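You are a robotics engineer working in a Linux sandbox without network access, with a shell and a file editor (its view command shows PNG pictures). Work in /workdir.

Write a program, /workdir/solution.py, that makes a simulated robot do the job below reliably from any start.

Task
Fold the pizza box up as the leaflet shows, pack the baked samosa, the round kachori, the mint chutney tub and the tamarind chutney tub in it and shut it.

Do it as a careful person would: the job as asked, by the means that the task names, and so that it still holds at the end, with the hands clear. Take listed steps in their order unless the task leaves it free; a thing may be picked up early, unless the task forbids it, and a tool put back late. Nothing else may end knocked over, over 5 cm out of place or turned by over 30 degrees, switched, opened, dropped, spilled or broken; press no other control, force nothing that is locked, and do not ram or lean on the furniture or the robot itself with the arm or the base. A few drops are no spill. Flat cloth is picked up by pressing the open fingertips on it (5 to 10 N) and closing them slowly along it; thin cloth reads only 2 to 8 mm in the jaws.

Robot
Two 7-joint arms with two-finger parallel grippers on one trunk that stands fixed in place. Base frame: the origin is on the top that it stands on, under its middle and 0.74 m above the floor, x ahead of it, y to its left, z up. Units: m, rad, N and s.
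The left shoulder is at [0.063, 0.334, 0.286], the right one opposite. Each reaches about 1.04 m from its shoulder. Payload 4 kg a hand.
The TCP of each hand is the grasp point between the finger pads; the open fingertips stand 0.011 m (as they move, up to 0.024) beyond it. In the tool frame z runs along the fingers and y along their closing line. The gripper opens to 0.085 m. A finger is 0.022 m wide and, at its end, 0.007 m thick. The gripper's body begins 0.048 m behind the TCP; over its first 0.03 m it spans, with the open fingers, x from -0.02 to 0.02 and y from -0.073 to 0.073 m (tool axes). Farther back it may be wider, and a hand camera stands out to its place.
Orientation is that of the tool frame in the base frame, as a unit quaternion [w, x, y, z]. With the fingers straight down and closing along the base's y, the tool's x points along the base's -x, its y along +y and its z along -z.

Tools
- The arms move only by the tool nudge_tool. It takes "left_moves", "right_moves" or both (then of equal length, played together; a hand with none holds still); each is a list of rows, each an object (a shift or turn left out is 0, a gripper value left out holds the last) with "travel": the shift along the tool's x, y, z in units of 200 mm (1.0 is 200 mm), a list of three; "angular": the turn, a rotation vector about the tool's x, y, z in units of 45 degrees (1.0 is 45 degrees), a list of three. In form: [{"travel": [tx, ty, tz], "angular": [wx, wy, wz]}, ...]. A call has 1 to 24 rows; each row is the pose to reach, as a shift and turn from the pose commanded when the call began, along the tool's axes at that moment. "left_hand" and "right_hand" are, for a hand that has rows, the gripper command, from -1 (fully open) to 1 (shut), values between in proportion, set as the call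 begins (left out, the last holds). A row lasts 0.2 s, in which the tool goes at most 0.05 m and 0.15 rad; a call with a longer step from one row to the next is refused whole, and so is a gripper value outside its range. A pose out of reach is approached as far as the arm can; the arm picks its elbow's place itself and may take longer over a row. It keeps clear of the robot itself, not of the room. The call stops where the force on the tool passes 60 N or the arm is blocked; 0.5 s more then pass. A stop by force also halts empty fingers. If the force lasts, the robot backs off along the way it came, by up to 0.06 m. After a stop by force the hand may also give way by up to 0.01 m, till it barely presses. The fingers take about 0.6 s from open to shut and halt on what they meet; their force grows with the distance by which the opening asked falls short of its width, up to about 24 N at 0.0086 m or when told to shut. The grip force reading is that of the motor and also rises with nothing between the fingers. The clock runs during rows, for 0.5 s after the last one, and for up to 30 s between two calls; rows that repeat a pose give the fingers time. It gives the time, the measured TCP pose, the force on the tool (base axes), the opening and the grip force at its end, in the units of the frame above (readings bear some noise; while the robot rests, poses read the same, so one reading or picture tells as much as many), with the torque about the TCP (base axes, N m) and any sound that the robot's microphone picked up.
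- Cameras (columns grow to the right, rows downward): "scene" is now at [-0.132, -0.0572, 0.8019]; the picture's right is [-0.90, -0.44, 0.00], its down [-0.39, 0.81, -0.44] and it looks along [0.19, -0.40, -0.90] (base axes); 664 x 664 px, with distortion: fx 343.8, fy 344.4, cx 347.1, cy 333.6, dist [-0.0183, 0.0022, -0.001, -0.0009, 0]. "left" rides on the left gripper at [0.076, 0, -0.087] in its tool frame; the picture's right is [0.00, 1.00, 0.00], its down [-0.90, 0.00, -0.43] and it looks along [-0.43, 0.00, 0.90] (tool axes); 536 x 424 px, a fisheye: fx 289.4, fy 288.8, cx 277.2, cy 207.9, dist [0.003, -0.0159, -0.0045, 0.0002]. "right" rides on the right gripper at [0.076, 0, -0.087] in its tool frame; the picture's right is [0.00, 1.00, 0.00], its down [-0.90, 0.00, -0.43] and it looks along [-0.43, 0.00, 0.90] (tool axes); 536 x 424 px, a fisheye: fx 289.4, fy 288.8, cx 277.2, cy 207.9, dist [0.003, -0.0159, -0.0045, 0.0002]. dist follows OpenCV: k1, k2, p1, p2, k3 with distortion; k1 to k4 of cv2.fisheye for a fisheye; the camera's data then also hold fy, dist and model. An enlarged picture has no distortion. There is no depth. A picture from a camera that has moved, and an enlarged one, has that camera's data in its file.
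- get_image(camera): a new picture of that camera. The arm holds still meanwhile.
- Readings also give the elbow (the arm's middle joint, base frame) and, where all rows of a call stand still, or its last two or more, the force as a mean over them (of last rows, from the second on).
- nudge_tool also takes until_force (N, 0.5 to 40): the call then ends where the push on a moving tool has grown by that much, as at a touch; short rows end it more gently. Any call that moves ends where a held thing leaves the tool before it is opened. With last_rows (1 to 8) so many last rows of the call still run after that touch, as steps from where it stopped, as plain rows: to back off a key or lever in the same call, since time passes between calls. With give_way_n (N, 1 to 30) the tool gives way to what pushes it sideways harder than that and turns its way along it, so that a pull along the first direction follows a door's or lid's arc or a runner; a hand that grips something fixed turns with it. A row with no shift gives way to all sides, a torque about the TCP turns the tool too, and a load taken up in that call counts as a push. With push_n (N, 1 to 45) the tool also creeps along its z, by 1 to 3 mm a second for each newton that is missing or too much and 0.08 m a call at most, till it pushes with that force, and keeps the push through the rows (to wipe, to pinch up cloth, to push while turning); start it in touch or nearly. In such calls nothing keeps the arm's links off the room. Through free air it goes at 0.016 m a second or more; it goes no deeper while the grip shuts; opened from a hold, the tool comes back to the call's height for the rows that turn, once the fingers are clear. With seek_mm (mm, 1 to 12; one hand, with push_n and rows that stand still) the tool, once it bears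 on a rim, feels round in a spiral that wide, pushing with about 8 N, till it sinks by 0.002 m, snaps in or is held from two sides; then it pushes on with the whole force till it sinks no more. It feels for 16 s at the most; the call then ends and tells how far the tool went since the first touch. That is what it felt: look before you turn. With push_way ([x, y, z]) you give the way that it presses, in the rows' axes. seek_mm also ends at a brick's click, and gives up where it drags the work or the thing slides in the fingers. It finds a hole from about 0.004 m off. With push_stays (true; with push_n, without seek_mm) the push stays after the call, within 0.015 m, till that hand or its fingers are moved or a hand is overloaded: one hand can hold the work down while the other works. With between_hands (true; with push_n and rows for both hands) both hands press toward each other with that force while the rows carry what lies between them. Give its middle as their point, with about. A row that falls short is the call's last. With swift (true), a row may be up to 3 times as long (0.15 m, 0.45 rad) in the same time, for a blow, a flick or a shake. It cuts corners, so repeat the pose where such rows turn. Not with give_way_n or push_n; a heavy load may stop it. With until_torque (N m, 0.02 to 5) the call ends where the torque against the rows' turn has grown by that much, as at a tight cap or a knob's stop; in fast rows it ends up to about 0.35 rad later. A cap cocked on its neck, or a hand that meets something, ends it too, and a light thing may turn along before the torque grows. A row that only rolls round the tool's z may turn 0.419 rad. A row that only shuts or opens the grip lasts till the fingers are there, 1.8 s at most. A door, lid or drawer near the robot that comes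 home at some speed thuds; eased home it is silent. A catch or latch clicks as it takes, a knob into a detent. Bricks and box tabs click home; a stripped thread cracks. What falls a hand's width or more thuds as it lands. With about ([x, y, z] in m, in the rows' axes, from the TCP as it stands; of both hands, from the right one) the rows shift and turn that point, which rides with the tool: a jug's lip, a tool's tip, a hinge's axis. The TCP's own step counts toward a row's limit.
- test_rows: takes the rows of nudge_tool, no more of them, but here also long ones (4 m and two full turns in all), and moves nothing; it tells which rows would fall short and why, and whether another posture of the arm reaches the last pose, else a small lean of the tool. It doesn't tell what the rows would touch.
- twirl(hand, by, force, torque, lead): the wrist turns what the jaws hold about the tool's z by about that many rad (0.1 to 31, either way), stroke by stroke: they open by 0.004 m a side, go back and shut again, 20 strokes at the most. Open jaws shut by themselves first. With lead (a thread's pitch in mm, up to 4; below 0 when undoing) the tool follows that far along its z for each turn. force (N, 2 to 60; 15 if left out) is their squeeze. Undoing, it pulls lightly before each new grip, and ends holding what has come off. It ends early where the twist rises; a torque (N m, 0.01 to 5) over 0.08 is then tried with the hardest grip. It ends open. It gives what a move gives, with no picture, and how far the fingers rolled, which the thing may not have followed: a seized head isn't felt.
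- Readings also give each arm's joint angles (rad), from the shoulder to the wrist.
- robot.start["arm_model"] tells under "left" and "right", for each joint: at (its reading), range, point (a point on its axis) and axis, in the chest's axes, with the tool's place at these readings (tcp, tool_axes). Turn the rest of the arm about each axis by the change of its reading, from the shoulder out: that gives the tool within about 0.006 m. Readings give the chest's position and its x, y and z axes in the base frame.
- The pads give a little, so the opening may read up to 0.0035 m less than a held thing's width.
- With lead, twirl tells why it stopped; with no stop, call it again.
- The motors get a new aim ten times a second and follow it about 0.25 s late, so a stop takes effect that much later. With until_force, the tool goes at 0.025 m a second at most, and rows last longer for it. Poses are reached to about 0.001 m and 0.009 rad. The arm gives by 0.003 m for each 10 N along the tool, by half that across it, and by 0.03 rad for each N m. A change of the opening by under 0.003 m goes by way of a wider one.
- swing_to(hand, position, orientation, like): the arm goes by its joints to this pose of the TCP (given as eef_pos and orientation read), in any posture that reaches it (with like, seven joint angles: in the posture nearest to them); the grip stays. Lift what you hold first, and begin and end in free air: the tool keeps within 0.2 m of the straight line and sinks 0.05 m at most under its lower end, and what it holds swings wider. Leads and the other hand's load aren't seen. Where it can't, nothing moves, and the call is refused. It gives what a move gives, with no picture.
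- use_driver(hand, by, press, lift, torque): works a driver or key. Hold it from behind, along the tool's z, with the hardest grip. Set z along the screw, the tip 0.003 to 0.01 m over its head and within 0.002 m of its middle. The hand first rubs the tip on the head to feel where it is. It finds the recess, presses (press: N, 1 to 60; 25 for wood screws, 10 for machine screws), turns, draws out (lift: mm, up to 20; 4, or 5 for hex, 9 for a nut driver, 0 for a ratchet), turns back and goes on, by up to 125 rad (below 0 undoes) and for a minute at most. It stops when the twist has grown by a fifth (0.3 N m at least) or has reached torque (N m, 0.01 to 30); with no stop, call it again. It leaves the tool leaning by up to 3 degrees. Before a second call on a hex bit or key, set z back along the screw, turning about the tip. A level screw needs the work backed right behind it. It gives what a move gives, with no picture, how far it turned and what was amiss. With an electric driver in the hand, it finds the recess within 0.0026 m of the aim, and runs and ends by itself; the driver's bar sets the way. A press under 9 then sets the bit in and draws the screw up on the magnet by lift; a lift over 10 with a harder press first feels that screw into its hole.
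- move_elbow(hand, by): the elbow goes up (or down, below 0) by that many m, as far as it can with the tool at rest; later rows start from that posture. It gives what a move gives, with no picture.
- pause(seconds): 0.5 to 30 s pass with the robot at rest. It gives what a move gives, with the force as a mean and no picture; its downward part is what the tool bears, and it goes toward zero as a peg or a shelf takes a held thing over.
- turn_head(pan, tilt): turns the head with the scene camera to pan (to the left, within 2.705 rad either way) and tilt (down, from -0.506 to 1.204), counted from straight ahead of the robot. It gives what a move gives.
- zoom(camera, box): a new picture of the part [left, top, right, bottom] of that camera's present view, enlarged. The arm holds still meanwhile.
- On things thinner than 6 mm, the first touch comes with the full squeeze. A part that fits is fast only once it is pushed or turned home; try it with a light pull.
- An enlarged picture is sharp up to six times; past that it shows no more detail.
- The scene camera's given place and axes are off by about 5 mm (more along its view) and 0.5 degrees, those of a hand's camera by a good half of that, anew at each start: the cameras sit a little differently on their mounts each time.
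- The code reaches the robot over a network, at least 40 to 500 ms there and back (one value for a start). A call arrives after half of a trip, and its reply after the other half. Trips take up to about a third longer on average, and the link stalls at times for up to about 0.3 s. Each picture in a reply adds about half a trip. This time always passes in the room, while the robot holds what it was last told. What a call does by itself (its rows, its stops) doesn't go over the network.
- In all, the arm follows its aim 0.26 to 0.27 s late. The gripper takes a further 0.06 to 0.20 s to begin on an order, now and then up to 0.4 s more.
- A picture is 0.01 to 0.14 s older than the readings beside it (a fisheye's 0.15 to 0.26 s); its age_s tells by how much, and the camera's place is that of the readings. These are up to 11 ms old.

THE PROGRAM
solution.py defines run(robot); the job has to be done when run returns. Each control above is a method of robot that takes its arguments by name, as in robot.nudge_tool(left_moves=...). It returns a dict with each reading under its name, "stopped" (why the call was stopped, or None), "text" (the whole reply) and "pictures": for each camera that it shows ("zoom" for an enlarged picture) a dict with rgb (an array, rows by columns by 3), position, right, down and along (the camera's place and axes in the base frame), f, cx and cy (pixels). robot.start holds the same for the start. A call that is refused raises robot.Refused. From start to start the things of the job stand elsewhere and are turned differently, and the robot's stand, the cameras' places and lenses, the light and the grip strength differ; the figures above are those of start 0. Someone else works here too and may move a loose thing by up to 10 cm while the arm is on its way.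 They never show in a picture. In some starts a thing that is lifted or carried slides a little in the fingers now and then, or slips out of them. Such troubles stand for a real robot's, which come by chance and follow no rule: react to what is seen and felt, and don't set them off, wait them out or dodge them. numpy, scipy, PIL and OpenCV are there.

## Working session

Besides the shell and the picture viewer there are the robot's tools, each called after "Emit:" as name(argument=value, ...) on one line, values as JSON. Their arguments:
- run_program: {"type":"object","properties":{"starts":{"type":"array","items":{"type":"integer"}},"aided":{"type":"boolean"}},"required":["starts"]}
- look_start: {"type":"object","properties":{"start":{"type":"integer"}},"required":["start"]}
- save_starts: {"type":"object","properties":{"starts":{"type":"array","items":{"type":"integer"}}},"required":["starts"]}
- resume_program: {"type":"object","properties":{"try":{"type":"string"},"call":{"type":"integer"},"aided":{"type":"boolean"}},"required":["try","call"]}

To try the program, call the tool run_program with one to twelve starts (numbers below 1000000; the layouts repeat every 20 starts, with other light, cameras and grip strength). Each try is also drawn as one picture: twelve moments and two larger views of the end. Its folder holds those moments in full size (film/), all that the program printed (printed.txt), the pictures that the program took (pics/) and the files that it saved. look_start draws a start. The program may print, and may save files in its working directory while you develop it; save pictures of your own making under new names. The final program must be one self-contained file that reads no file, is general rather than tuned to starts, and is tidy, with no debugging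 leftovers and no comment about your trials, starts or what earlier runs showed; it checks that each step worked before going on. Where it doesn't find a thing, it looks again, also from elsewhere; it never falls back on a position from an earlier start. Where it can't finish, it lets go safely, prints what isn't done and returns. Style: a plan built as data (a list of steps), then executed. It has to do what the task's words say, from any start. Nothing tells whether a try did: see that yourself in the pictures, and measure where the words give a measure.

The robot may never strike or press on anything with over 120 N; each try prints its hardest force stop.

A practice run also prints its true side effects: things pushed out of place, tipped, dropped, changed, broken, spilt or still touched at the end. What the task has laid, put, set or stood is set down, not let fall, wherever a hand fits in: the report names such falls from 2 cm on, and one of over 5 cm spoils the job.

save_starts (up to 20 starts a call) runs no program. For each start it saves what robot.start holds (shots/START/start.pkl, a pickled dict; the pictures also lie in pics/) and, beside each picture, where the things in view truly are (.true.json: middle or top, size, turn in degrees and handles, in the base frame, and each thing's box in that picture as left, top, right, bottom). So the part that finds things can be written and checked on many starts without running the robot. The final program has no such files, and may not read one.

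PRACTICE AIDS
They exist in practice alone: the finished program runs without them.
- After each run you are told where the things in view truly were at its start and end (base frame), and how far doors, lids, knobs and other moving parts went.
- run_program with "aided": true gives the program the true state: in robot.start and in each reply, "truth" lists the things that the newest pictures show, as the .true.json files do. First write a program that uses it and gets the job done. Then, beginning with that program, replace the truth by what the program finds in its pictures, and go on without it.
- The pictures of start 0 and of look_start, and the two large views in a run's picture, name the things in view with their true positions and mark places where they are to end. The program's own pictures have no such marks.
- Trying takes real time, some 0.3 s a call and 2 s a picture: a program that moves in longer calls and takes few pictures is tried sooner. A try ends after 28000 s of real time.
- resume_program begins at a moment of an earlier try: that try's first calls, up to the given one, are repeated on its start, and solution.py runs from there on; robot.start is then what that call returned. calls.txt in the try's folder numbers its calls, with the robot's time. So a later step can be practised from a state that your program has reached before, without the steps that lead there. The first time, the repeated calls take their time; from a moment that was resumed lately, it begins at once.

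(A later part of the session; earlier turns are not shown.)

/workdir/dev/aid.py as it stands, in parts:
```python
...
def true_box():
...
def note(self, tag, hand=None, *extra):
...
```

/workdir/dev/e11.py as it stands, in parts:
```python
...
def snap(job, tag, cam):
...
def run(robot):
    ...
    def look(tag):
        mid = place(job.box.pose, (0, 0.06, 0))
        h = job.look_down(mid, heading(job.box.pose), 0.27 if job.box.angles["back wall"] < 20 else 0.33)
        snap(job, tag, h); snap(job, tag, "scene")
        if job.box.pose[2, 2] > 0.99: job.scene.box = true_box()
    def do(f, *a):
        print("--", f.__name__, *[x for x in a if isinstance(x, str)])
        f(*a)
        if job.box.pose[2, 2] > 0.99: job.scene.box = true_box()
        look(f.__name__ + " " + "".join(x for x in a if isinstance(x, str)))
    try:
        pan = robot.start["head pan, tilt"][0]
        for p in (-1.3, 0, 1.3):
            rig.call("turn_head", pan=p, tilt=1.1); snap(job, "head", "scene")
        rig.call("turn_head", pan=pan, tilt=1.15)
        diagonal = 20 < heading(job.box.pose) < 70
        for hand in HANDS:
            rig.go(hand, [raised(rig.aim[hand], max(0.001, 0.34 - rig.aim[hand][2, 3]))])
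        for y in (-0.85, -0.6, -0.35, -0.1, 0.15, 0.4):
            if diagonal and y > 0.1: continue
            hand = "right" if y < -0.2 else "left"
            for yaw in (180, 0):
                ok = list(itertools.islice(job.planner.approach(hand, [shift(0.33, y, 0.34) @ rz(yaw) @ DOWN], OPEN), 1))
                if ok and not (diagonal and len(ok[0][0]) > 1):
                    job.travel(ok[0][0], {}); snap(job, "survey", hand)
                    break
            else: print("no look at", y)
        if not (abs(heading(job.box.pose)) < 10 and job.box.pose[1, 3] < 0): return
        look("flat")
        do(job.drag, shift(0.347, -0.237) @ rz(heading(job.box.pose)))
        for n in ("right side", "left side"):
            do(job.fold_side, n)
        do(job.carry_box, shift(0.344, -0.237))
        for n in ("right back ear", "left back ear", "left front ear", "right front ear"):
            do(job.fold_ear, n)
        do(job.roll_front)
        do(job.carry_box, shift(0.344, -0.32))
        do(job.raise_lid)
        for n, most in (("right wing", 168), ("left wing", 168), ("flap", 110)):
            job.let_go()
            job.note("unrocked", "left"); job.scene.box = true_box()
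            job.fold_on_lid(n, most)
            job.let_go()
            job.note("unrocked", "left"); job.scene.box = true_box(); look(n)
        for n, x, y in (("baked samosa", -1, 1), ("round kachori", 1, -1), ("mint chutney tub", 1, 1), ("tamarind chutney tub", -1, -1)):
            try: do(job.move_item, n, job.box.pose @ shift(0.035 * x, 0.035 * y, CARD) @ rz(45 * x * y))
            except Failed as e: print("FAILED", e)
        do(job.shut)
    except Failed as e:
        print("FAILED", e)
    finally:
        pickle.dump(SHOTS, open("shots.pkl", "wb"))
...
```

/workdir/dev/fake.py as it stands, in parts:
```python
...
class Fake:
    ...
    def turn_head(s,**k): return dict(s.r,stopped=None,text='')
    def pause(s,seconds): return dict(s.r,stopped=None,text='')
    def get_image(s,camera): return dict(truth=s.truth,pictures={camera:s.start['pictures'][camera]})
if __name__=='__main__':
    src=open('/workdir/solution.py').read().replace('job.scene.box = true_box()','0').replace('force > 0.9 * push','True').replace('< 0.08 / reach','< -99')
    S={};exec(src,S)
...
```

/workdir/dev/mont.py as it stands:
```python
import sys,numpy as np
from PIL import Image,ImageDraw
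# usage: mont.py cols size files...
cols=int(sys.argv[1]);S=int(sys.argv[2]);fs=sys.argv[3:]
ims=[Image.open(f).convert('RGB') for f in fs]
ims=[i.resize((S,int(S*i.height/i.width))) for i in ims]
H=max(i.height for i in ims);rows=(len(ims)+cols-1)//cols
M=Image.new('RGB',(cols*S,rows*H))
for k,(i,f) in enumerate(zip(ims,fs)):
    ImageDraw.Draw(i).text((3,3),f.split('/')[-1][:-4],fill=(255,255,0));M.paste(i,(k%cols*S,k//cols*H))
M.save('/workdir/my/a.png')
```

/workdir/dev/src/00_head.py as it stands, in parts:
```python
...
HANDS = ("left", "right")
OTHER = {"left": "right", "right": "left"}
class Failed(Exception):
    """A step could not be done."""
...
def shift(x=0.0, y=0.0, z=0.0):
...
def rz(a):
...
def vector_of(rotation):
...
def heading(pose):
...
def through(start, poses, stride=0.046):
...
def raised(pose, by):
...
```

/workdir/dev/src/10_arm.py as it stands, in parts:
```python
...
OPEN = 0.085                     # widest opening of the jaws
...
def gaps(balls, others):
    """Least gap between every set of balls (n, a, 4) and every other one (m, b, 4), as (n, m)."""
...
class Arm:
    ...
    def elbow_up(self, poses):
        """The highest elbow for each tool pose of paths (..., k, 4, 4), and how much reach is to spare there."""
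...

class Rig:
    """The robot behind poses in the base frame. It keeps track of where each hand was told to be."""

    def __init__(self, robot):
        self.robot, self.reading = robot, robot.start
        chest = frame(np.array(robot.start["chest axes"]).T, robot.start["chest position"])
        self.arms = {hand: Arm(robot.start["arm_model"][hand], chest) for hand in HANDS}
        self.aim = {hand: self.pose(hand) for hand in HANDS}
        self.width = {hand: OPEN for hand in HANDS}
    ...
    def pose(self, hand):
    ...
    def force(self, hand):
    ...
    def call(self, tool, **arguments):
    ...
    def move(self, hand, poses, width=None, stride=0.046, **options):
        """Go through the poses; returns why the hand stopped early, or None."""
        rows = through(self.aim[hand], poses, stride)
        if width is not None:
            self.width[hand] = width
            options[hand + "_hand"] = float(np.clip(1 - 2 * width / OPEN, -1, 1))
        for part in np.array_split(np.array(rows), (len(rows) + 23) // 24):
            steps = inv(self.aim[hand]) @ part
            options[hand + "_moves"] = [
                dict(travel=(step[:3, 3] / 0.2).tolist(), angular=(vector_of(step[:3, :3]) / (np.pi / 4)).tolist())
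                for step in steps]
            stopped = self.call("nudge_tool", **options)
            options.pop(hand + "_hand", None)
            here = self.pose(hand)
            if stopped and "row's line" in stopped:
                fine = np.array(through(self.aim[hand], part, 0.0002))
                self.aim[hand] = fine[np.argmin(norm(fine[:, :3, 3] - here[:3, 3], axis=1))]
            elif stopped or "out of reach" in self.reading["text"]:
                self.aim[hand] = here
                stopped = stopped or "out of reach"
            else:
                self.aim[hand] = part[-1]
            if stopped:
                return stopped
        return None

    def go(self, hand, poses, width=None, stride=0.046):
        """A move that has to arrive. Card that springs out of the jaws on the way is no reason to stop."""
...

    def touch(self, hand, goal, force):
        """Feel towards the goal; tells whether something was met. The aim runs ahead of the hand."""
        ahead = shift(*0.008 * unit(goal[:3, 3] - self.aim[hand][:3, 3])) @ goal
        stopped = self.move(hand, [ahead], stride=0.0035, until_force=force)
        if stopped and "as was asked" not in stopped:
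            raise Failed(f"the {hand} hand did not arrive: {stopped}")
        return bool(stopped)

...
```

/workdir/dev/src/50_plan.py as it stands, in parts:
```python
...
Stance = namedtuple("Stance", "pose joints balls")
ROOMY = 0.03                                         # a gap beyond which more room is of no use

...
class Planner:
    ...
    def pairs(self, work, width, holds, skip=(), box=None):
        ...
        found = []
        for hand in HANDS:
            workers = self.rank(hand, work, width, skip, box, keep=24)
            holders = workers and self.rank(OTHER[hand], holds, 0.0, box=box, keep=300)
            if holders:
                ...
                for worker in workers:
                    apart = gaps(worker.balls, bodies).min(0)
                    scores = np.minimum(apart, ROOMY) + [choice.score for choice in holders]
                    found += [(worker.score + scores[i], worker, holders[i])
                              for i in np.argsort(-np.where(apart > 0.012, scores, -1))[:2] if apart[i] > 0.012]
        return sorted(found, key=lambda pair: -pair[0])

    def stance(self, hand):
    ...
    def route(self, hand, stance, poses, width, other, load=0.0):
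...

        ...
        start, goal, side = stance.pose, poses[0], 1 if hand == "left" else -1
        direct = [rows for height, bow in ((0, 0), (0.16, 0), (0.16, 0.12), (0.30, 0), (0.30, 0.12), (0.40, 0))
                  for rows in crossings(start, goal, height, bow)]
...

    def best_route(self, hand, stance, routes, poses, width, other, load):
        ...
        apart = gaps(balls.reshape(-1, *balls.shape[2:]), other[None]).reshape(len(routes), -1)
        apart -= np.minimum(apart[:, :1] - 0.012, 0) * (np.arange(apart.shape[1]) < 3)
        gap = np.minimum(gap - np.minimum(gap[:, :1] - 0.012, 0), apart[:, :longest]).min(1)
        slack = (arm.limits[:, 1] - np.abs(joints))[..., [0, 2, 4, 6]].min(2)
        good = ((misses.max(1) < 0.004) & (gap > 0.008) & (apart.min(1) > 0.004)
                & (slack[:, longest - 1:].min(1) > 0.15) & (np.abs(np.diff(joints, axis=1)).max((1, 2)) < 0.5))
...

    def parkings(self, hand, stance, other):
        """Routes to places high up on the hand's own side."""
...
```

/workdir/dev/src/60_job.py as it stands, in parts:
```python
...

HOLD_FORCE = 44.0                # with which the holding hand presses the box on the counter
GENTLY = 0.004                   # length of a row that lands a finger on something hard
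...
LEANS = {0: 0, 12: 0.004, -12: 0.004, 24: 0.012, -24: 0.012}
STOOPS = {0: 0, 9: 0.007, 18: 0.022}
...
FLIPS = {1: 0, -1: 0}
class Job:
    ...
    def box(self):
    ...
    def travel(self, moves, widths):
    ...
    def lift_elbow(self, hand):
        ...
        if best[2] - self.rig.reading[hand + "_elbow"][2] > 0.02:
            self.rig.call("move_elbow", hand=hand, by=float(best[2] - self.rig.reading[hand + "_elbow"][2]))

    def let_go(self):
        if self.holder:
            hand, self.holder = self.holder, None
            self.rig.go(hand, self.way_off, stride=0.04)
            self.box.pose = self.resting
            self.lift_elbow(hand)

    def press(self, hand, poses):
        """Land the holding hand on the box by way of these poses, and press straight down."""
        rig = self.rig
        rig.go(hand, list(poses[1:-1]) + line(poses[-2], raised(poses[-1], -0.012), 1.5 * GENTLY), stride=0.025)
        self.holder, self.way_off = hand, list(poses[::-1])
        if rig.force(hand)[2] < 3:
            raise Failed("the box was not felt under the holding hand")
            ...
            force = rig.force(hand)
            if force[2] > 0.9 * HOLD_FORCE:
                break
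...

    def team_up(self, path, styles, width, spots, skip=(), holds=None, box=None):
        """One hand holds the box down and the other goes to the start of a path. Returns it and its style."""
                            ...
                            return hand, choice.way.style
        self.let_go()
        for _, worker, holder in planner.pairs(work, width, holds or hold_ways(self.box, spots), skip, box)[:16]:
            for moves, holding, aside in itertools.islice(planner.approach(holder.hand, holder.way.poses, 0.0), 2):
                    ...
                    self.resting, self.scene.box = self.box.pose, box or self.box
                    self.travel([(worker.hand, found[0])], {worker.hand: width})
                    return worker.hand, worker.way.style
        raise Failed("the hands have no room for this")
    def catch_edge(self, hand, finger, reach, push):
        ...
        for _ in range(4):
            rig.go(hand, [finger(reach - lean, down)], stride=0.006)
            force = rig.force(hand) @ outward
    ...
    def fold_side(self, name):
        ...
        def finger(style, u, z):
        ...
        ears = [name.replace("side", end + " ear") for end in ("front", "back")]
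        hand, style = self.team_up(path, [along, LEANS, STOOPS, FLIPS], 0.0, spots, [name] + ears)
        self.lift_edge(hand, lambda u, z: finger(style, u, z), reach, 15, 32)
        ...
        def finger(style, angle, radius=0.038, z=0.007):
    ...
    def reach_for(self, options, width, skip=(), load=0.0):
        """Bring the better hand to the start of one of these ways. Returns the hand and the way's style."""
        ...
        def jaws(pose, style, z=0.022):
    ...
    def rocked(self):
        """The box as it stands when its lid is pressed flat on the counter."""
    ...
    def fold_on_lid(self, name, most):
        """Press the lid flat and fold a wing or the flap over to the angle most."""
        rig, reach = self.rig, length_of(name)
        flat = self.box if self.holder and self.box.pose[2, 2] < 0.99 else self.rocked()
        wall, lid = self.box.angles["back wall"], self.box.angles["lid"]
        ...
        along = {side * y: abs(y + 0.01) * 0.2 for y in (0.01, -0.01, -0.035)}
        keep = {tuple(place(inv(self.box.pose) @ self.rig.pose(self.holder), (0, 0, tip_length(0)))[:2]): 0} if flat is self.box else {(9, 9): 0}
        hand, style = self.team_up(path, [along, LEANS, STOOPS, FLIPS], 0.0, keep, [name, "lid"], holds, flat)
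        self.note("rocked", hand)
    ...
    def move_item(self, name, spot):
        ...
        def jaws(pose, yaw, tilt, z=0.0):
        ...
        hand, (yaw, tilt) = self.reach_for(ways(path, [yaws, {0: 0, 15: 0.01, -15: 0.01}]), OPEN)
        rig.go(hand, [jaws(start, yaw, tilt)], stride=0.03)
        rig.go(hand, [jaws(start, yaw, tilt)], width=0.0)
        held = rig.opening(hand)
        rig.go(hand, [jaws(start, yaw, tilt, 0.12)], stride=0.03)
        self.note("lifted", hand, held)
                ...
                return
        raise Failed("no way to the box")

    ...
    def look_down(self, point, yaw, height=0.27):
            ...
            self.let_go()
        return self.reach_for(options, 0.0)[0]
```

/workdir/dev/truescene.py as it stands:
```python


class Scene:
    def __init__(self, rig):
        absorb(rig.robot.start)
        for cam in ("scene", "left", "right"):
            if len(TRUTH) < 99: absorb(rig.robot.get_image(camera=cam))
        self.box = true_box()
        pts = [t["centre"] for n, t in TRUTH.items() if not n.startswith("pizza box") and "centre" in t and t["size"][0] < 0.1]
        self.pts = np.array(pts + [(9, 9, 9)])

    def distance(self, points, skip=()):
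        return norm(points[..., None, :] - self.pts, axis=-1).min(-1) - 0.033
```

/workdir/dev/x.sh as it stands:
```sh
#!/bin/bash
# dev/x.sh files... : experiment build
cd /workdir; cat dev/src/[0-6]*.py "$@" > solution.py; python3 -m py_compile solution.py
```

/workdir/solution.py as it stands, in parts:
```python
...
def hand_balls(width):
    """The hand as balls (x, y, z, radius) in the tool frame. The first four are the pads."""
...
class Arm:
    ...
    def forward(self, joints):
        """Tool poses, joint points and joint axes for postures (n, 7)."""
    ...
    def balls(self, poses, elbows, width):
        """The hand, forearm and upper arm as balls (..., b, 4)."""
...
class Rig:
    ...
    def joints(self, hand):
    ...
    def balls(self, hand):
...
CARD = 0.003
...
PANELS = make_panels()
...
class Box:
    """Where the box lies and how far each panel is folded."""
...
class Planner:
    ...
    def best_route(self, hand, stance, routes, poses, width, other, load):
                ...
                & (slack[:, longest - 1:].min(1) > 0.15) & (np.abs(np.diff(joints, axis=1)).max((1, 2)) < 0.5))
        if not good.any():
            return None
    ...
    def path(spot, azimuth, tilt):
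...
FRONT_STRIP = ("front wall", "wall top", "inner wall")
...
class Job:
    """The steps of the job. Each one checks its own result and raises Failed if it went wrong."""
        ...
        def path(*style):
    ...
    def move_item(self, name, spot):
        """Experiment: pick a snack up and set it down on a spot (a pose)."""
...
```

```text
truly, at the end (base frame, m): pizza box middle [0.167, 0.166, 0.002], turned 0.0 degrees; baked samosa middle [0.147, -0.156, 0.013], turned -70.0 degrees; pizza box inside top [0.167, 0.168, 0.003], turned 0.0 degrees; round kachori middle [0.243, -0.298, 0.014], turned 97.0 degrees; mint chutney tub middle [0.029, -0.189, 0.016], turned 150.0 degrees; tamarind chutney tub middle [0.145, -0.268, 0.016], turned -35.0 degrees; box leaflet middle [0.446, 0.278, 0.133], turned -100.0 degrees; rose kulfi cone middle [0.16, -0.39, 0.056], turned -90.0 degrees; mango kulfi cone middle [0.16, -0.455, 0.056], turned -90.0 degrees; pizza box right lid wing middle [0.276, 0.408, 0.002], turned to 0.0 degrees (shut 90.0, open 0.0); pizza box right back ear middle [0.285, 0.287, 0.002], turned to 0.0 degrees (shut 90.0, open 0.0); chocolate kulfi cone middle [0.16, -0.52, 0.056], turned -90.0 degrees; pizza box lid middle [0.168, 0.406, 0.002], turned to 0.0 degrees (shut 90.0, open 0.0); pizza box back wall middle [0.168, 0.289, 0.002], turned to -0.0 degrees (shut 90.0, open 0.0); pizza box lid flap middle [0.169, 0.518, 0.002], turned to 0.0 degrees (shut 90.0, open 0.0); pistachio kulfi cone middle [0.16, -0.585, 0.056], turned -90.0 degrees
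truly, parts that move: pizza box right front ear turns from 90 (shut) to 0 (open) degrees: -0 at the start, -0 to -0 on the way, -0 at the end; pizza box right side turns from 90 (shut) to 0 (open) degrees: 0 at the start, 0 to 0 on the way, 0 at the end; pizza box inner wall turns from 90 (shut) to 0 (open) degrees: 0 at the start, 0 to 0 on the way, 0 at the end; pizza box wall top turns from 90 (shut) to 0 (open) degrees: -0 at the start, -0 to -0 on the way, -0 at the end; pizza box front wall turns from 90 (shut) to 0 (open) degrees: -0 at the start, -0 to -0 on the way, -0 at the end; pizza box right back ear turns from 90 (shut) to 0 (open) degrees: 0 at the start, 0 to 0 on the way, 0 at the end; pizza box back wall turns from 90 (shut) to 0 (open) degrees: -0 at the start, -0 to -0 on the way, -0 at the end; pizza box right lid wing turns from 90 (shut) to 0 (open) degrees: 0 at the start, 0 to 0 on the way, 0 at the end
```

```bash
cd /workdir
for s in 3 23 43; do echo == $s; tail -12 runs/035_start$s/log.txt | cut -c1-420; done; ls runs/035_start3
```

```text
== 3
174.3 rt7.2 nudge l n12  tip [ 76.9 537.9 293.8] F [-0.3 -0.1  0.7] O [ 0.2  0.3 -1.1] w 0.0002 q [ 0.43  0.14  0.41  1.68 -0.06  1.33  1.57] 
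177.7 rt3.7 nudge r n14  tip [ -1.8 -68.3  81.4] F [-1.   0.6 -0.1] O [0.9 0.1 0.5] w 0.0 q [ 0.34  0.37 -0.04  2.26  0.43  0.65 -2.3 ] 
179.7 rt3.5 nudge r n7  tip [ -1.3 -70.6   5.1] F [-5.   0.4 34.5] O [ 0.2 -0.6  0.3] w 0.0 q [ 0.42  0.6   0.1   2.33  0.55  0.36 -2.44] 
180.5 rt1.2 nudge r n1  tip [ -1.4 -70.5   5. ] F [ 1.2 -3.7 39.9] O [-0.2 -0.6  0.4] w 0.0 q [ 0.44  0.59  0.12  2.34  0.56  0.34 -2.46] 
183.5 rt4.5 nudge l n12  tip [141.6  99.2  89.2] F [-0.1 -0.3  0.1] O [ 1.6 -3.9 40.1] w 0.0002 q [ 0.76  0.77  0.25  1.54 -0.95  0.77  0.52] 
187.1 rt5.8 nudge l n15  tip [ 75.1 127.8  15.1] F [0.5 0.5 0.6] O [ 0.5 -3.  40.1] w 0.0002 q [ 0.79  0.8   0.22  1.85 -1.37  0.58 -0.19] 
190.6 rt5.8 nudge l n15  tip [65.3 59.  15.1] F [ 0.3  1.7 -0.6] O [ 0.4 -3.6 39.8] w 0.0002 q [ 1.    0.87  0.37  1.71 -1.35  0.65 -2.09] 
194.3 rt6.0 nudge l n15  tip [ 63.7 119.7  89.8] F [-1.1 -0.8 -1. ] O [ 1.  -2.8 38.4] w 0.0002 q [ 0.89  0.65  0.33  1.83 -1.16  0.67 -0.76] 
201.9 rt10.0 nudge l n8  tip [ 59.6  65.  278.3] F [ 0.1 -0.1  0.1] O [ 1.4 -3.  39.6] w 0.0002 q [ 1.18  0.74  0.6   0.86 -0.44  1.58 -1.33] 
       left hand out of reach, approached as far as the arm can: row 8 (row 8: the arm would meet the other arm; short by 0.03 m and 0.105 rad)
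204.0 rt5.3 nudge r n5  tip [ -0.2 -70.6  33.5] F [-0.2 -0.2 -0.5] O [-0.9  0.5  1. ] w 0.0 q [ 0.55  0.51  0.25  2.31  0.3   0.43 -2.17] 
       right hand out of reach, approached as far as the arm can: row 4 (row 4: the arm would meet the other arm; short by 0.016 m and 0.0 rad)
== 23
122.3 rt4.6 nudge r n4  tip [-151.3   23.8    1.7] F [-19.2   1.6   8.8] O [ 0.2  4.5 45.9] w 0.0 q [ 0.83  0.74 -0.52  2.41  0.75  0.65  1.1 ] 
125.5 rt7.5 nudge r n12  tip [-157.2   24.6    1.6] F [ 0.8 -0.9  4.4] O [ 2.   2.2 44.3] w 0.0 q [ 0.87  0.74 -0.51  2.42  0.76  0.65  1.06] 
128.1 rt5.8 nudge r n9  tip [-127.9   25.1   39.9] F [-7.7 -1.1  2.2] O [ 2.2  2.4 44.2] w 0.0 q [ 0.69  0.63 -0.6   2.36  0.65  0.8   1.28] 
130.2 rt3.8 nudge r n7  tip [-67.5  25.2  23.1] F [-25.7   3.5  26.3] O [ 2.1  1.  44.1] w 0.0 q [ 0.57  0.7  -0.54  2.26  0.74  0.83  1.42] 
138.3 rt12.9 pause r n0  tip [-62.1  24.9  17.6] F [-11.6   0.   11.2] O [ 2.4  2.5 44.5] w 0.0 q [ 0.57  0.7  -0.52  2.26  0.76  0.82  1.4 ] 
139.5 rt1.8 nudge r n2  tip [-64.8  25.1  22.7] F [-2.2  1.   2.3] O [ 1.7  2.1 44. ] w 0.0 q [ 0.57  0.69 -0.53  2.27  0.76  0.82  1.4 ] 
142.0 rt3.8 nudge r n9  tip [-136.7   24.5  105.7] F [ 0.1 -0.6 -0.7] O [ 3.2  2.1 44.6] w 0.0 q [ 0.59  0.42 -0.74  2.31  0.45  0.99  1.46] 
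146.6 rt9.9 nudge r n17  tip [-79.8  39.7 376.4] F [-0.8 -1.2  0.1] O [ 2.7  2.3 43.5] w 0.0 q [ 0.1  -0.1  -0.7   1.66  0.1   1.74  1.02] 
150.6 rt6.7 nudge r n17  tip [ -1.2  58.9 306.2] F [ 0.9 -0.1 -0.8] O [ 2.   2.3 44. ] w 0.0 q [-0.11 -0.03 -0.65  1.81 -0.02  1.36 -0.53] 
152.7 rt2.7 nudge l n6  tip [-1.4 -2.6 83.2] F [ 0.5 -0.4  0.4] O [ 0.3 -0.5 -0.7] w 0.0002 q [ 0.82  0.96 -0.21  1.13 -0.33  1.13  1.83] 
154.8 rt2.9 nudge r n23  tip [ -0.4  55.8 305.7] F [ 0.4 -0.4 -0.3] O [-0.7  0.4  0.6] w 0.0 q [-0.12 -0.03 -0.64  1.81 -0.02  1.36 -0.55] 
       right hand out of reach, approached as far as the arm can: row 1 (row 1: the arm would meet the other arm; short by 0.013 m and 0.105 rad)
== 43
108.6 rt4.8 nudge l n17  tip [ 2.8 -3.4 85.1] F [-0.4  0.8  0.1] O [ 0.6 -1.3 -0.4] w 0.0001 q [ 0.53  1.13 -0.75  1.08  0.03  1.13  1.66] 
110.6 rt2.4 nudge l n7  tip [ 2.  -4.3  9. ] F [-0.7  4.8 16.6] O [ 0.4 -0.4 -0.7] w 0.0001 q [ 0.53  1.25 -0.73  1.1   0.06  1.02  1.72] 
111.9 rt3.8 nudge l n3  tip [ 1.8 -4.1  8.8] F [-1.5 -0.4 35.5] O [-0.2 -1.4  0.3] w 0.0001 q [ 0.51  1.25 -0.74  1.13  0.06  1.    1.74] 
112.7 rt1.8 nudge l n1  tip [ 1.8 -4.1  8.8] F [-2.   5.2 46.9] O [-0.2  1.1  0.8] w 0.0001 q [ 0.51  1.25 -0.74  1.12  0.05  1.    1.74] 
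116.4 rt9.0 nudge r n15  tip [-164.3   23.3   84. ] F [ 0.1  0.7 -0.5] O [-2.9  5.1 46.3] w 0.0 q [ 0.63  0.52 -0.84  2.37  0.53  0.94  1.24] 
118.5 rt4.8 nudge r n7  tip [-161.4   24.3    1.7] F [ 0.7 -0.7  0.5] O [-2.2  5.4 46.4] w 0.0 q [ 0.82  0.76 -0.6   2.43  0.84  0.68  0.97] 
120.0 rt5.4 nudge r n4  tip [-152.3   24.3    1.9] F [ 0.2  1.  -0.2] O [0.1 1.2 1.3] w 0.0 q [ 0.76  0.76 -0.6   2.42  0.84  0.7   1.03] stopped in row 4 (left hand): the force on the tool passed its limit a
       stops so far: 1, the hardest at 60 N / stopped in row 4 (left hand): the force on the tool passed its limit at 60 N (the readings are from after the stop); the commanded pose is now the measured one
121.9 rt3.4 nudge l n6  tip [  6.   -6.7 116. ] F [ 0.3  1.  -0.5] O [-0.1  0.1 -0.5] w 0.0001 q [ 0.51  1.1  -0.78  1.06  0.02  1.17  1.66] 
       stops so far: 1, the hardest at 60 N
124.1 rt3.4 move_ l n0  tip [  5.5  -7.  116.3] F [ 0.9 -0.  -0.7] O [ 0.1 -0.2 -0.5] w 0.0001 q [ 0.76  0.98 -0.14  1.08 -0.56  1.26  1.99] 
       stops so far: 1, the hardest at 60 N
calls.txt
film
film.png
log.txt
pics
printed.txt
shots.pkl
solution.py
```

```bash
cd /tmp; cat > h.py <<'E'
import sys; sys.path.insert(0,'/workdir/dev')
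from fake import *
S={};exec(open('/workdir/solution.py').read(),S); globals().update({k:v for k,v in S.items() if k!='run'})
f=Fake(S,3)
def B(h,q):
    arm=f.rig.arms[h]; P,pts,_=arm.forward(np.array([q])); return arm.balls(P[0],pts[0,3],0), pts[0]
for tag,ql,qr in (("3a",[1.18,0.74,0.6,0.86,-0.44,1.58,-1.33],[0.44,0.59,0.12,2.34,0.56,0.34,-2.46]),("3b",[1.18,0.74,0.6,0.86,-0.44,1.58,-1.33],[0.55,0.51,0.25,2.31,0.3,0.43,-2.17]),
   ("23",[0.82,0.96,-0.21,1.13,-0.33,1.13,1.83],[-0.12,-0.03,-0.64,1.81,-0.02,1.36,-0.55]),("23ok",[0.53,1.25,-0.74,1.12,0.05,1.,1.74],[-0.11,-0.03,-0.65,1.81,-0.02,1.36,-0.53])):
    (a,pa),(b,pb)=B('left',ql),B('right',qr)
    g=norm(a[:,None,:3]-b[:,:3],axis=2)-a[:,None,3]-b[:,3]
    for k in np.argsort(g.ravel())[:3]:
        i,j=np.unravel_index(k,g.shape); print(tag,i,j,g[i,j].round(3),a[i],b[j])
print(hand_balls(0)); print(f.rig.arms['left'].hand)
E
python3 h.py; grep -n "test_rows\|would" /workdir/dev/xlib.py /workdir/dev/e*.py | head -5; grep -rh "short by\|would" /workdir/runs/0[0-2]*/printed.txt | cut -c1-250 | sort | uniq | head -8
```

```text
3a 4 23 0.012 [ 0.4091 -0.1744  0.3284  0.017 ] [ 0.3423 -0.2256  0.3281  0.055 ]
3a 16 24 0.012 [ 0.4043 -0.1626  0.4017  0.04  ] [ 0.331  -0.2271  0.3793  0.048 ]
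3a 5 23 0.015 [ 0.4002 -0.1612  0.3274  0.017 ] [ 0.3423 -0.2256  0.3281  0.055 ]
3b 16 23 -0.001 [ 0.4043 -0.1626  0.4017  0.04  ] [ 0.3463 -0.2207  0.3568  0.055 ]
3b 10 23 0.003 [ 0.4156 -0.1814  0.371   0.023 ] [ 0.3463 -0.2207  0.3568  0.055 ]
3b 16 24 0.008 [ 0.4043 -0.1626  0.4017  0.04  ] [ 0.3284 -0.2217  0.406   0.048 ]
23 23 17 -0.004 [ 0.4337 -0.1589  0.3786  0.055 ] [ 0.3816 -0.18    0.4242  0.021 ]
23 24 17 0.002 [ 0.4112 -0.1187  0.4036  0.048 ] [ 0.3816 -0.18    0.4242  0.021 ]
23 14 0 0.013 [ 0.3299 -0.1903  0.2702  0.03  ] [ 0.305  -0.1814  0.3165  0.01  ]
23ok 14 0 0.103 [ 0.3566 -0.1746  0.1849  0.03  ] [ 0.3019 -0.1765  0.3165  0.01  ]
23ok 14 1 0.103 [ 0.3566 -0.1746  0.1849  0.03  ] [ 0.3019 -0.1685  0.3165  0.01  ]
23ok 24 17 0.106 [ 0.4642 -0.0877  0.2969  0.048 ] [ 0.3784 -0.172   0.4241  0.021 ]
[[ 0.     0.004  0.013  0.01 ]
 [ 0.    -0.004  0.013  0.01 ]
 [ 0.     0.007 -0.004  0.012]
 [ 0.    -0.007 -0.004  0.012]
 [ 0.     0.008 -0.026  0.017]
 [ 0.    -0.008 -0.026  0.017]
 [ 0.     0.026 -0.028  0.015]
 [ 0.    -0.026 -0.028  0.015]
 [ 0.     0.045 -0.052  0.016]
 [ 0.    -0.045 -0.052  0.016]
 [ 0.     0.02  -0.068  0.023]
 [ 0.    -0.02  -0.068  0.023]
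 [ 0.     0.05  -0.085  0.018]
 [ 0.    -0.05  -0.085  0.018]
 [ 0.045  0.025 -0.165  0.03 ]
 [ 0.045 -0.025 -0.165  0.03 ]
 [ 0.     0.    -0.1    0.04 ]
 [ 0.076  0.    -0.095  0.021]
 [ 0.05   0.    -0.115  0.02 ]
 [ 0.     0.    -0.135  0.041]
 [ 0.     0.    -0.175  0.043]
 [ 0.     0.    -0.22   0.045]
 [ 0.     0.    -0.265  0.05 ]]
0.30950012924068904
/workdir/dev/e1.py:13:    r=robot.test_rows(right_moves=[dict(travel=[0,0,-1]),dict(travel=[0,2,-1]),dict(travel=[0,-4,-1])]);print(r)
/workdir/dev/e9.py:9:        r = rig.robot.test_rows(**{hand + "_moves": [dict(travel=(t[:3, 3] / 0.2).tolist(), angular=(vector_of(t[:3, :3]) / (np.pi / 4)).tolist()) for t in steps]})
NOTE ['right hand out of reach, approached as far as the arm can: row 10 (row 10: joint 4 at its end (1 is at the shoulder); short by 0.007 m and 0.0 rad)']
{'stopped': None, 'text': "right hand would fall short: row 2, 3 (row 2: the arm would meet the robot's body; short by 0.088 m and 0.0 rad; no clear posture reaches the last pose from here)", 'right hand would fall short': "row 2, 3 (row 2: the arm w
```

```bash
cd /workdir; python3 dev/mont.py 2 700 $(ls runs/035_start23/film/* | tail -2) $(ls runs/035_start3/film/* | tail -2); ls runs/035_start23/film
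```

```text
00_0s.png
01_3s.png
02_17s.png
03_27s.png
04_38s.png
05_51s.png
06_72s.png
07_92s.png
08_107s.png
09_121s.png
10_147s.png
11_155s.png
```

View /workdir/my/a.png

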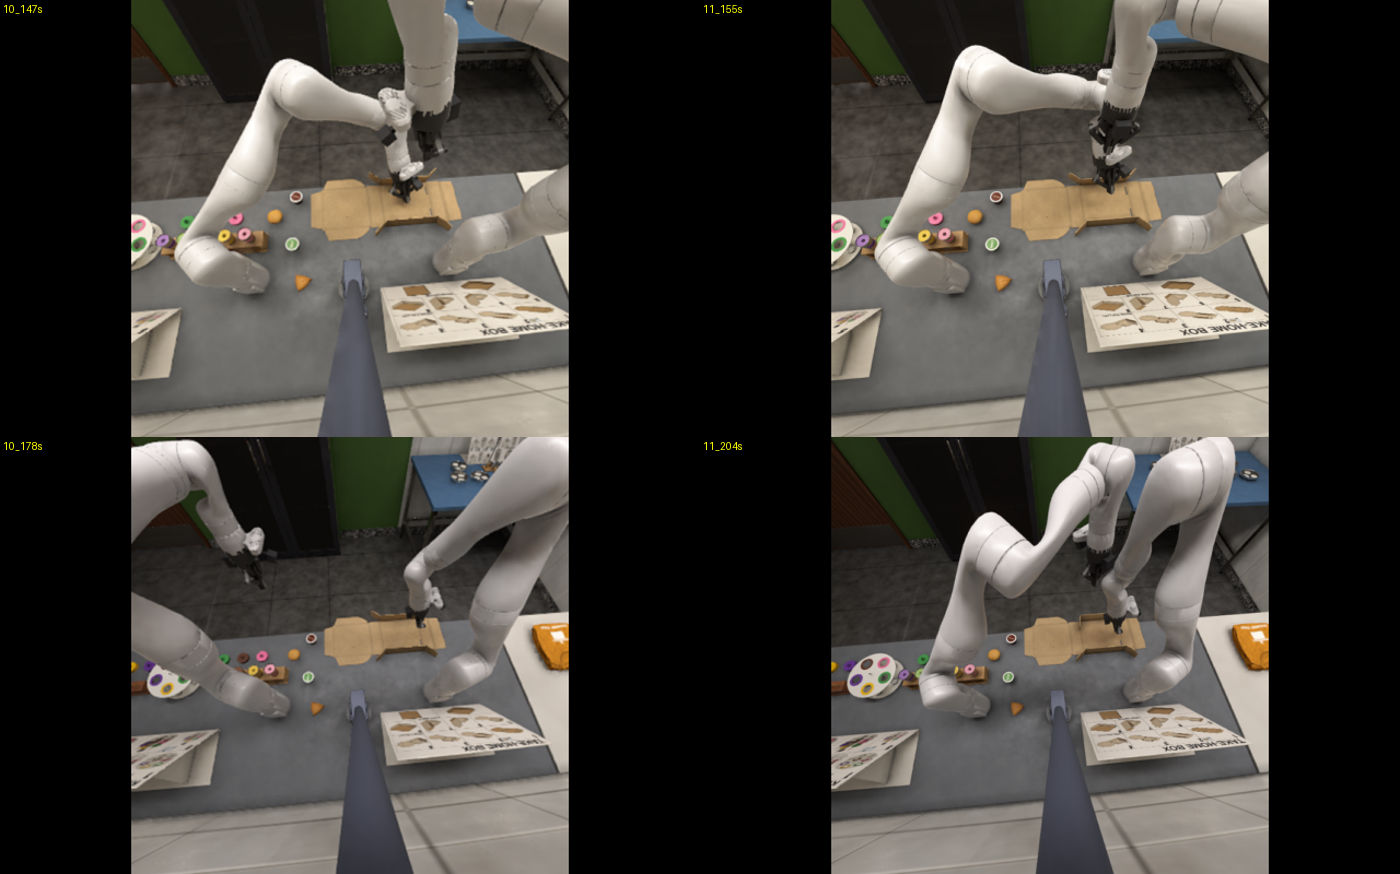

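```bash
cd /workdir; python3 - <<'E'
p='dev/src/10_arm.py'; s=open(p).read()
s=s.replace('''class Rig:''','''def rows_from(start, poses):
    return [dict(travel=(step[:3, 3] / 0.2).tolist(), angular=(vector_of(step[:3, :3]) / (np.pi / 4)).tolist())
            for step in inv(start) @ np.array(poses)]


class Rig:''')
s=s.replace('''            steps = inv(self.aim[hand]) @ part
            options[hand + "_moves"] = [
                dict(travel=(step[:3, 3] / 0.2).tolist(), angular=(vector_of(step[:3, :3]) / (np.pi / 4)).tolist())
                for step in steps]
''','''            options[hand + "_moves"] = rows_from(self.aim[hand], part)
''')
s=s.replace('''    def touch(self''','''    def can(self, hand, poses):
        """Whether the robot itself finds these poses within its reach, one after the other."""
        rows = through(self.aim[hand], poses)
        rows = [rows[i] for i in np.unique(np.linspace(len(rows) - 1, 0, 24).round().astype(int))]
        try:
            return "fall short" not in self.robot.test_rows(**{hand + "_moves": rows_from(self.aim[hand], rows)})["text"]
        except self.robot.Refused:
            return True

    def touch(self''')
open(p,'w').write(s)
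p='dev/src/50_plan.py'; s=open(p).read()
s=s.replace('''ROOMY = 0.03 ''','''APART = 0.02                                         # the least gap between the two arms
ROOMY = 0.03 ''')
s=s.replace('''                    apart = gaps(worker.balls, bodies).min(0)
                    scores = np.minimum(apart, ROOMY) +''','''                    apart = gaps(worker.balls, bodies).min(0) - APART
                    scores = np.minimum(apart, ROOMY) +''').replace("np.where(apart > 0.012, scores, -1))[:2] if apart[i] > 0.012]","np.where(apart > 0, scores, -1))[:2] if apart[i] > 0]")
s=s.replace('''        apart -= np.minimum(apart[:, :1] - 0.012, 0) * (np.arange(apart.shape[1]) < 3)
        gap = np.minimum(gap - np.minimum(gap[:, :1] - 0.012, 0), apart[:, :longest]).min(1)
''','''        apart -= APART + np.minimum(apart[:, :1] - APART - 0.012, 0) * (np.arange(apart.shape[1]) < 3)
        gap = np.minimum(gap - np.minimum(gap[:, :1] - 0.012, 0), apart[:, :longest] + 0.004).min(1)
''').replace("(apart.min(1) > 0.004)","(apart.min(1) > -0.004)")
open(p,'w').write(s)
p='dev/src/60_job.py'; s=open(p).read()
s=s.replace("HOLD_FORCE = 44.0 ","HOLD_FORCE = 40.0 ")
a=s.index("    def let_go"); b=s.index("    def press")
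s=s[:a]+'''    def let_go(self):
        """Take the holding hand off the box, after the other hand if that is in its way."""
        if self.holder:
            hand, self.holder = self.holder, None
            arm, other, poses = self.rig.arms[hand], OTHER[hand], np.array(self.way_off)
            body = arm.balls(poses, arm.elbow_up(poses)[0], 0.0).reshape(-1, 4)
            if gaps(self.rig.balls(other)[None], body[None]).min() < APART + 0.015:
                for rows, _ in itertools.islice(self.planner.parkings(other, self.planner.stance(other), self.rig.balls(hand)), 1):
                    self.travel([(other, rows)], {})
            self.rig.go(hand, self.way_off, stride=0.04)
            self.box.pose = self.resting

'''+s[b:]
s=s.replace("            if force[2] > 0.9 * HOLD_FORCE:","            if abs(force[2] / HOLD_FORCE - 1) < 0.09:")
a=s.index("        if self.holder:\n            hand, other = OTHER[self.holder], planner.stance(self.holder)"); b=s.index("        self.let_go()\n        for _, worker")
s=s[:a]+s[b:]
s=s.replace('''        self.let_go()
        for _, worker''','''        for hand in HANDS:
            self.lift_elbow(hand)
        for _, worker''')
s=s.replace('''                    self.travel([(worker.hand, found[0])], {worker.hand: width})
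''','''                    if not self.rig.can(worker.hand, found[0] + list(worker.way.poses[1:])):
                        print("  test_rows says no")
                    self.travel([(worker.hand, found[0])], {worker.hand: width})
''')
s=s.replace('''> 0.02:
            self.rig.call("move_elbow"''','''> 0.03:
            self.rig.call("move_elbow"''')
s=s.replace("[finger(reach - lean, down)], stride=0.006)","[finger(reach - lean, down)], stride=GENTLY)")
a=s.index("        if self.holder:\n            hand, other = OTHER[self.holder], self.planner.stance"); b=s.index("        return self.reach_for(options, 0.0)[0]")
s=s[:a]+"        self.let_go()\n"+s[b:]
s=s.replace('''flat = self.box if self.holder and self.box.pose[2, 2] < 0.99 else self.rocked()''','flat = self.rocked()')
a=s.index("        keep = {tuple("); b=s.index("        hand, style = self.team_up(path, [along, LEANS, STOOPS, FLIPS], 0.0, keep")
s=s[:a]+s[b:].replace("0.0, keep,","0.0, spots,")
s=s.replace("> 0.012]\n        for _, back","> APART]\n        for _, back")
open(p,'w').write(s)
p='dev/e11.py'; s=open(p).read()
a=s.index("        pan = robot.start"); b=s.index('        look("flat")')
s=s[:a]+s[b:]
s=s.replace("        do(job.drag, shift(0.347, -0.237) @ rz(heading(job.box.pose)))","        do(job.drag, shift(0.40, -0.25) @ rz(heading(job.box.pose)))")
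s=s.replace('''            job.let_go()
            job.note("unrocked", "left"); job.scene.box = true_box()
            job.fold_on_lid''','''            job.fold_on_lid''')
s=s.replace('''        if job.box.pose[2, 2] > 0.99: job.scene.box = true_box()
        look(''','''        job.let_go()
        job.scene.box = true_box()
        look(''').replace("snap(job, tag, h); snap(job, tag, \"scene\")","snap(job, tag, h)")
s=s.replace('''    def do(f, *a):''','''    def do(f, *a):
        for i in range(2):
            try: return do1(f, *a)
            except Failed as e:
                print("FAILED", e)
                for h in HANDS:
                    if h != job.holder:
                        rig.aim[h] = rig.pose(h); rig.move(h, [raised(rig.aim[h], 0.06)])
                job.let_go(); job.note("retry", "left"); job.scene.box = true_box()
        raise Failed("twice")
    def do1(f, *a):''')
s=s.replace('''            job.fold_on_lid(n, most)
            job.let_go()
            job.note("unrocked", "left"); job.scene.box = true_box(); look(n)''','''            do(job.fold_on_lid, n, most); job.note("unrocked")''')
open('dev/e12.py','w').write(s)
E
sed -i "s/    def pause(s,seconds)/    def test_rows(s,**k): return dict(text='')\n    def pause(s,seconds)/" dev/fake.py
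sed -i 's/shift(0.40, -0.25) @/shift(0.40, -0.25) if "Fake" not in str(robot) else shift(.34,-.237) @/; s/do(job.drag, shift(0.40, -0.25) if "Fake" not in str(robot) else shift(.34,-.237) @ rz/do(job.drag, shift(0.40 if "Fake" not in str(robot) else 0.34, -0.245) @ rz/' dev/e12.py; grep -n "job.drag" dev/e12.py
dev/x.sh dev/aid.py dev/truescene.py dev/e12.py; cd /tmp; time python3 /workdir/dev/fake.py 3 | tail -32
```

```text
40:        do(job.drag, shift(0.40 if "Fake" not in str(robot) else 0.34, -0.245) @ rz(heading(job.box.pose)))
-- fold_ear left back ear
  team ('left', ((20, 0), 1)) holder [ 0.045 -0.069 -0.006] [-0.13  0.22  0.97] cpu 1.8
-- fold_ear left front ear
  team ('right', ((30, 10), -1)) holder [ 0.045  0.069 -0.006] [-0.13 -0.22  0.97] cpu 3.4
-- fold_ear right front ear
  team ('right', ((20, 0), 1)) holder [ 0.011  0.06  -0.006] [-0.26 -0.    0.97] cpu 1.0
-- roll_front
  team ('right', (0, 0, 0, 1)) holder [ 0.04   0.041 -0.002] [-0.   0.6  0.8] cpu 0.8
-- carry_box
-- raise_lid
  team ('left', (0.04, 12, 1, 35)) holder [ 0.045 -0.031 -0.006] [-0.13 -0.22  0.97] cpu 1.0
-- fold_on_lid right wing
  team ('right', (-0.01, 0, 0, 1)) holder [-0.007  0.204  0.085] [-0.72 -0.46  0.52] cpu 1.2
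-- fold_on_lid left wing
  team ('right', (0.01, 0, 0, 1)) holder [0.008 0.203 0.08 ] [ 0.62 -0.15  0.77] cpu 1.1
-- fold_on_lid flap
  team ('left', (0.0, 0, 0, 1)) holder [-0.022  0.21   0.083] [ 0.62 -0.71  0.34] cpu 1.9
-- move_item baked samosa
FAILED no way to the box
-- move_item baked samosa
FAILED no way to the box
FAILED twice
-- move_item round kachori
-- move_item mint chutney tub
-- move_item tamarind chutney tub
FAILED no way to the box
-- move_item tamarind chutney tub
FAILED no way to the box
FAILED twice
-- shut
  shut left (12, -10, 1) (0, -10, 1)
time 684.4000000000076
real	0m33.249s
user	0m56.351s
sys	0m0.409s
```

```bash
cd /tmp; cat > g.py <<'E'
import sys; sys.path.insert(0,'/workdir/dev')
from fake import *
src=open('/workdir/solution.py').read().replace('force > 0.9 * push','True').replace('< 0.08 / reach','< -99')
src=src.replace('        if not good.any():','        if not good.any() and load: print(hand,misses.max(1).round(3)[::2],gap.round(3)[::2],apart.min(1).round(3)[::2],slack[:,longest-1:].min(1).round(2)[::2],joints[0,-1].round(2))\n        if not good.any():')
S={'V':0};exec(src,S); globals().update({k:v for k,v in S.items() if k!='run'})
Job.note=lambda *a:None
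f=Fake(S,3); job=Job(f)
job.scene.box=Box(shift(.344,-.32),{**{n:90 for n in PANELS if 'side' in n or n in FRONT_STRIP or 'wing' in n},**{n:83 for n in PANELS if 'ear' in n},'back wall':36,'lid':8,'flap':55})
r=job.planner.rank
def rank(*a,**k):
    o=r(*a,**k); print('rank',a[0],len(a[1]),len(o)); return o
job.planner.rank=rank
job.move_item("baked samosa", job.box.pose @ shift(-0.035, 0.035, CARD) @ rz(-45))
E
python3 g.py 2>&1 | cut -c1-220 | head -12
```

```text
rank left 6 0
rank right 6 1
rank right 4 1
right [0.    0.    0.    0.034 0.008 0.045] [-0.021 -0.021 -0.021  0.026  0.027  0.027] [0.075 0.044 0.044 0.028 0.028 0.028] [0.51 0.27 0.48 0.   0.   0.  ] [-0.19  0.34 -0.19  2.24 -0.17  0.77  2.5 ]
right [0.01  0.04  0.014 0.049 0.    0.019] [-0.018  0.023 -0.04  -0.04  -0.019  0.033] [0.042 0.042 0.076 0.076 0.047 0.035] [0.   0.   0.   0.   0.24 0.  ] [ 0.37  0.35  0.52  2.26 -0.45  0.85  2.84]
right [0.    0.    0.    0.034 0.008 0.045] [-0.021 -0.021 -0.021  0.026  0.027  0.027] [0.086 0.051 0.051 0.03  0.03  0.03 ] [0.51 0.27 0.48 0.   0.   0.  ] [-0.19  0.34 -0.19  2.24 -0.17  0.77  2.5 ]
right [0.01  0.04  0.014 0.049 0.    0.019] [-0.018  0.023 -0.04  -0.04  -0.019  0.033] [0.047 0.047 0.084 0.084 0.059 0.059] [0.   0.   0.   0.   0.24 0.  ] [ 0.37  0.35  0.52  2.26 -0.45  0.85  2.84]
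right [0.    0.    0.    0.034 0.008 0.045] [-0.021 -0.021 -0.021  0.026  0.027  0.027] [0.084 0.051 0.051 0.032 0.032 0.032] [0.51 0.27 0.48 0.   0.   0.  ] [-0.19  0.34 -0.19  2.24 -0.17  0.77  2.5 ]
right [0.01  0.04  0.014 0.049 0.    0.019] [-0.018  0.023 -0.04  -0.04  -0.019  0.033] [0.048 0.048 0.084 0.084 0.057 0.057] [0.   0.   0.   0.   0.24 0.  ] [ 0.37  0.35  0.52  2.26 -0.45  0.85  2.84]
right [0.    0.    0.    0.034 0.008 0.045] [-0.021 -0.021 -0.021  0.026  0.027  0.027] [0.096 0.063 0.063 0.047 0.047 0.047] [0.51 0.27 0.48 0.   0.   0.  ] [-0.19  0.34 -0.19  2.24 -0.17  0.77  2.5 ]
right [0.01  0.04  0.014 0.049 0.    0.019] [-0.018  0.023 -0.04  -0.04  -0.019  0.033] [0.062 0.062 0.097 0.097 0.069 0.069] [0.   0.   0.   0.   0.24 0.  ] [ 0.37  0.35  0.52  2.26 -0.45  0.85  2.84]
right [0.    0.    0.    0.034 0.008 0.045] [-0.021 -0.021 -0.021  0.026  0.027  0.027] [0.079 0.047 0.047 0.029 0.029 0.028] [0.51 0.27 0.48 0.   0.   0.  ] [-0.19  0.34 -0.19  2.24 -0.17  0.77  2.5 ]
```

```bash
cd /workdir; python3 - <<'E'
p='dev/src/60_job.py'; s=open(p).read()
s=s.replace('''        raise Failed("no way to the box")''','''        rig.go(hand, [jaws(start, yaw, tilt)], stride=0.03)
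        rig.go(hand, [jaws(start, yaw, tilt)], width=OPEN)
        rig.go(hand, [jaws(start, yaw, tilt, 0.12)])
        print("no way to the box")''')
open(p,'w').write(s)
p='dev/src/50_plan.py'; s=open(p).read()
s=s.replace("(0.16, 0.12), (0.30, 0),","(0.16, 0.12), (0.23, 0), (0.23, 0.12), (0.30, 0),")
open(p,'w').write(s)
E
dev/x.sh dev/aid.py dev/truescene.py dev/e12.py
```

```text
(no output)
```

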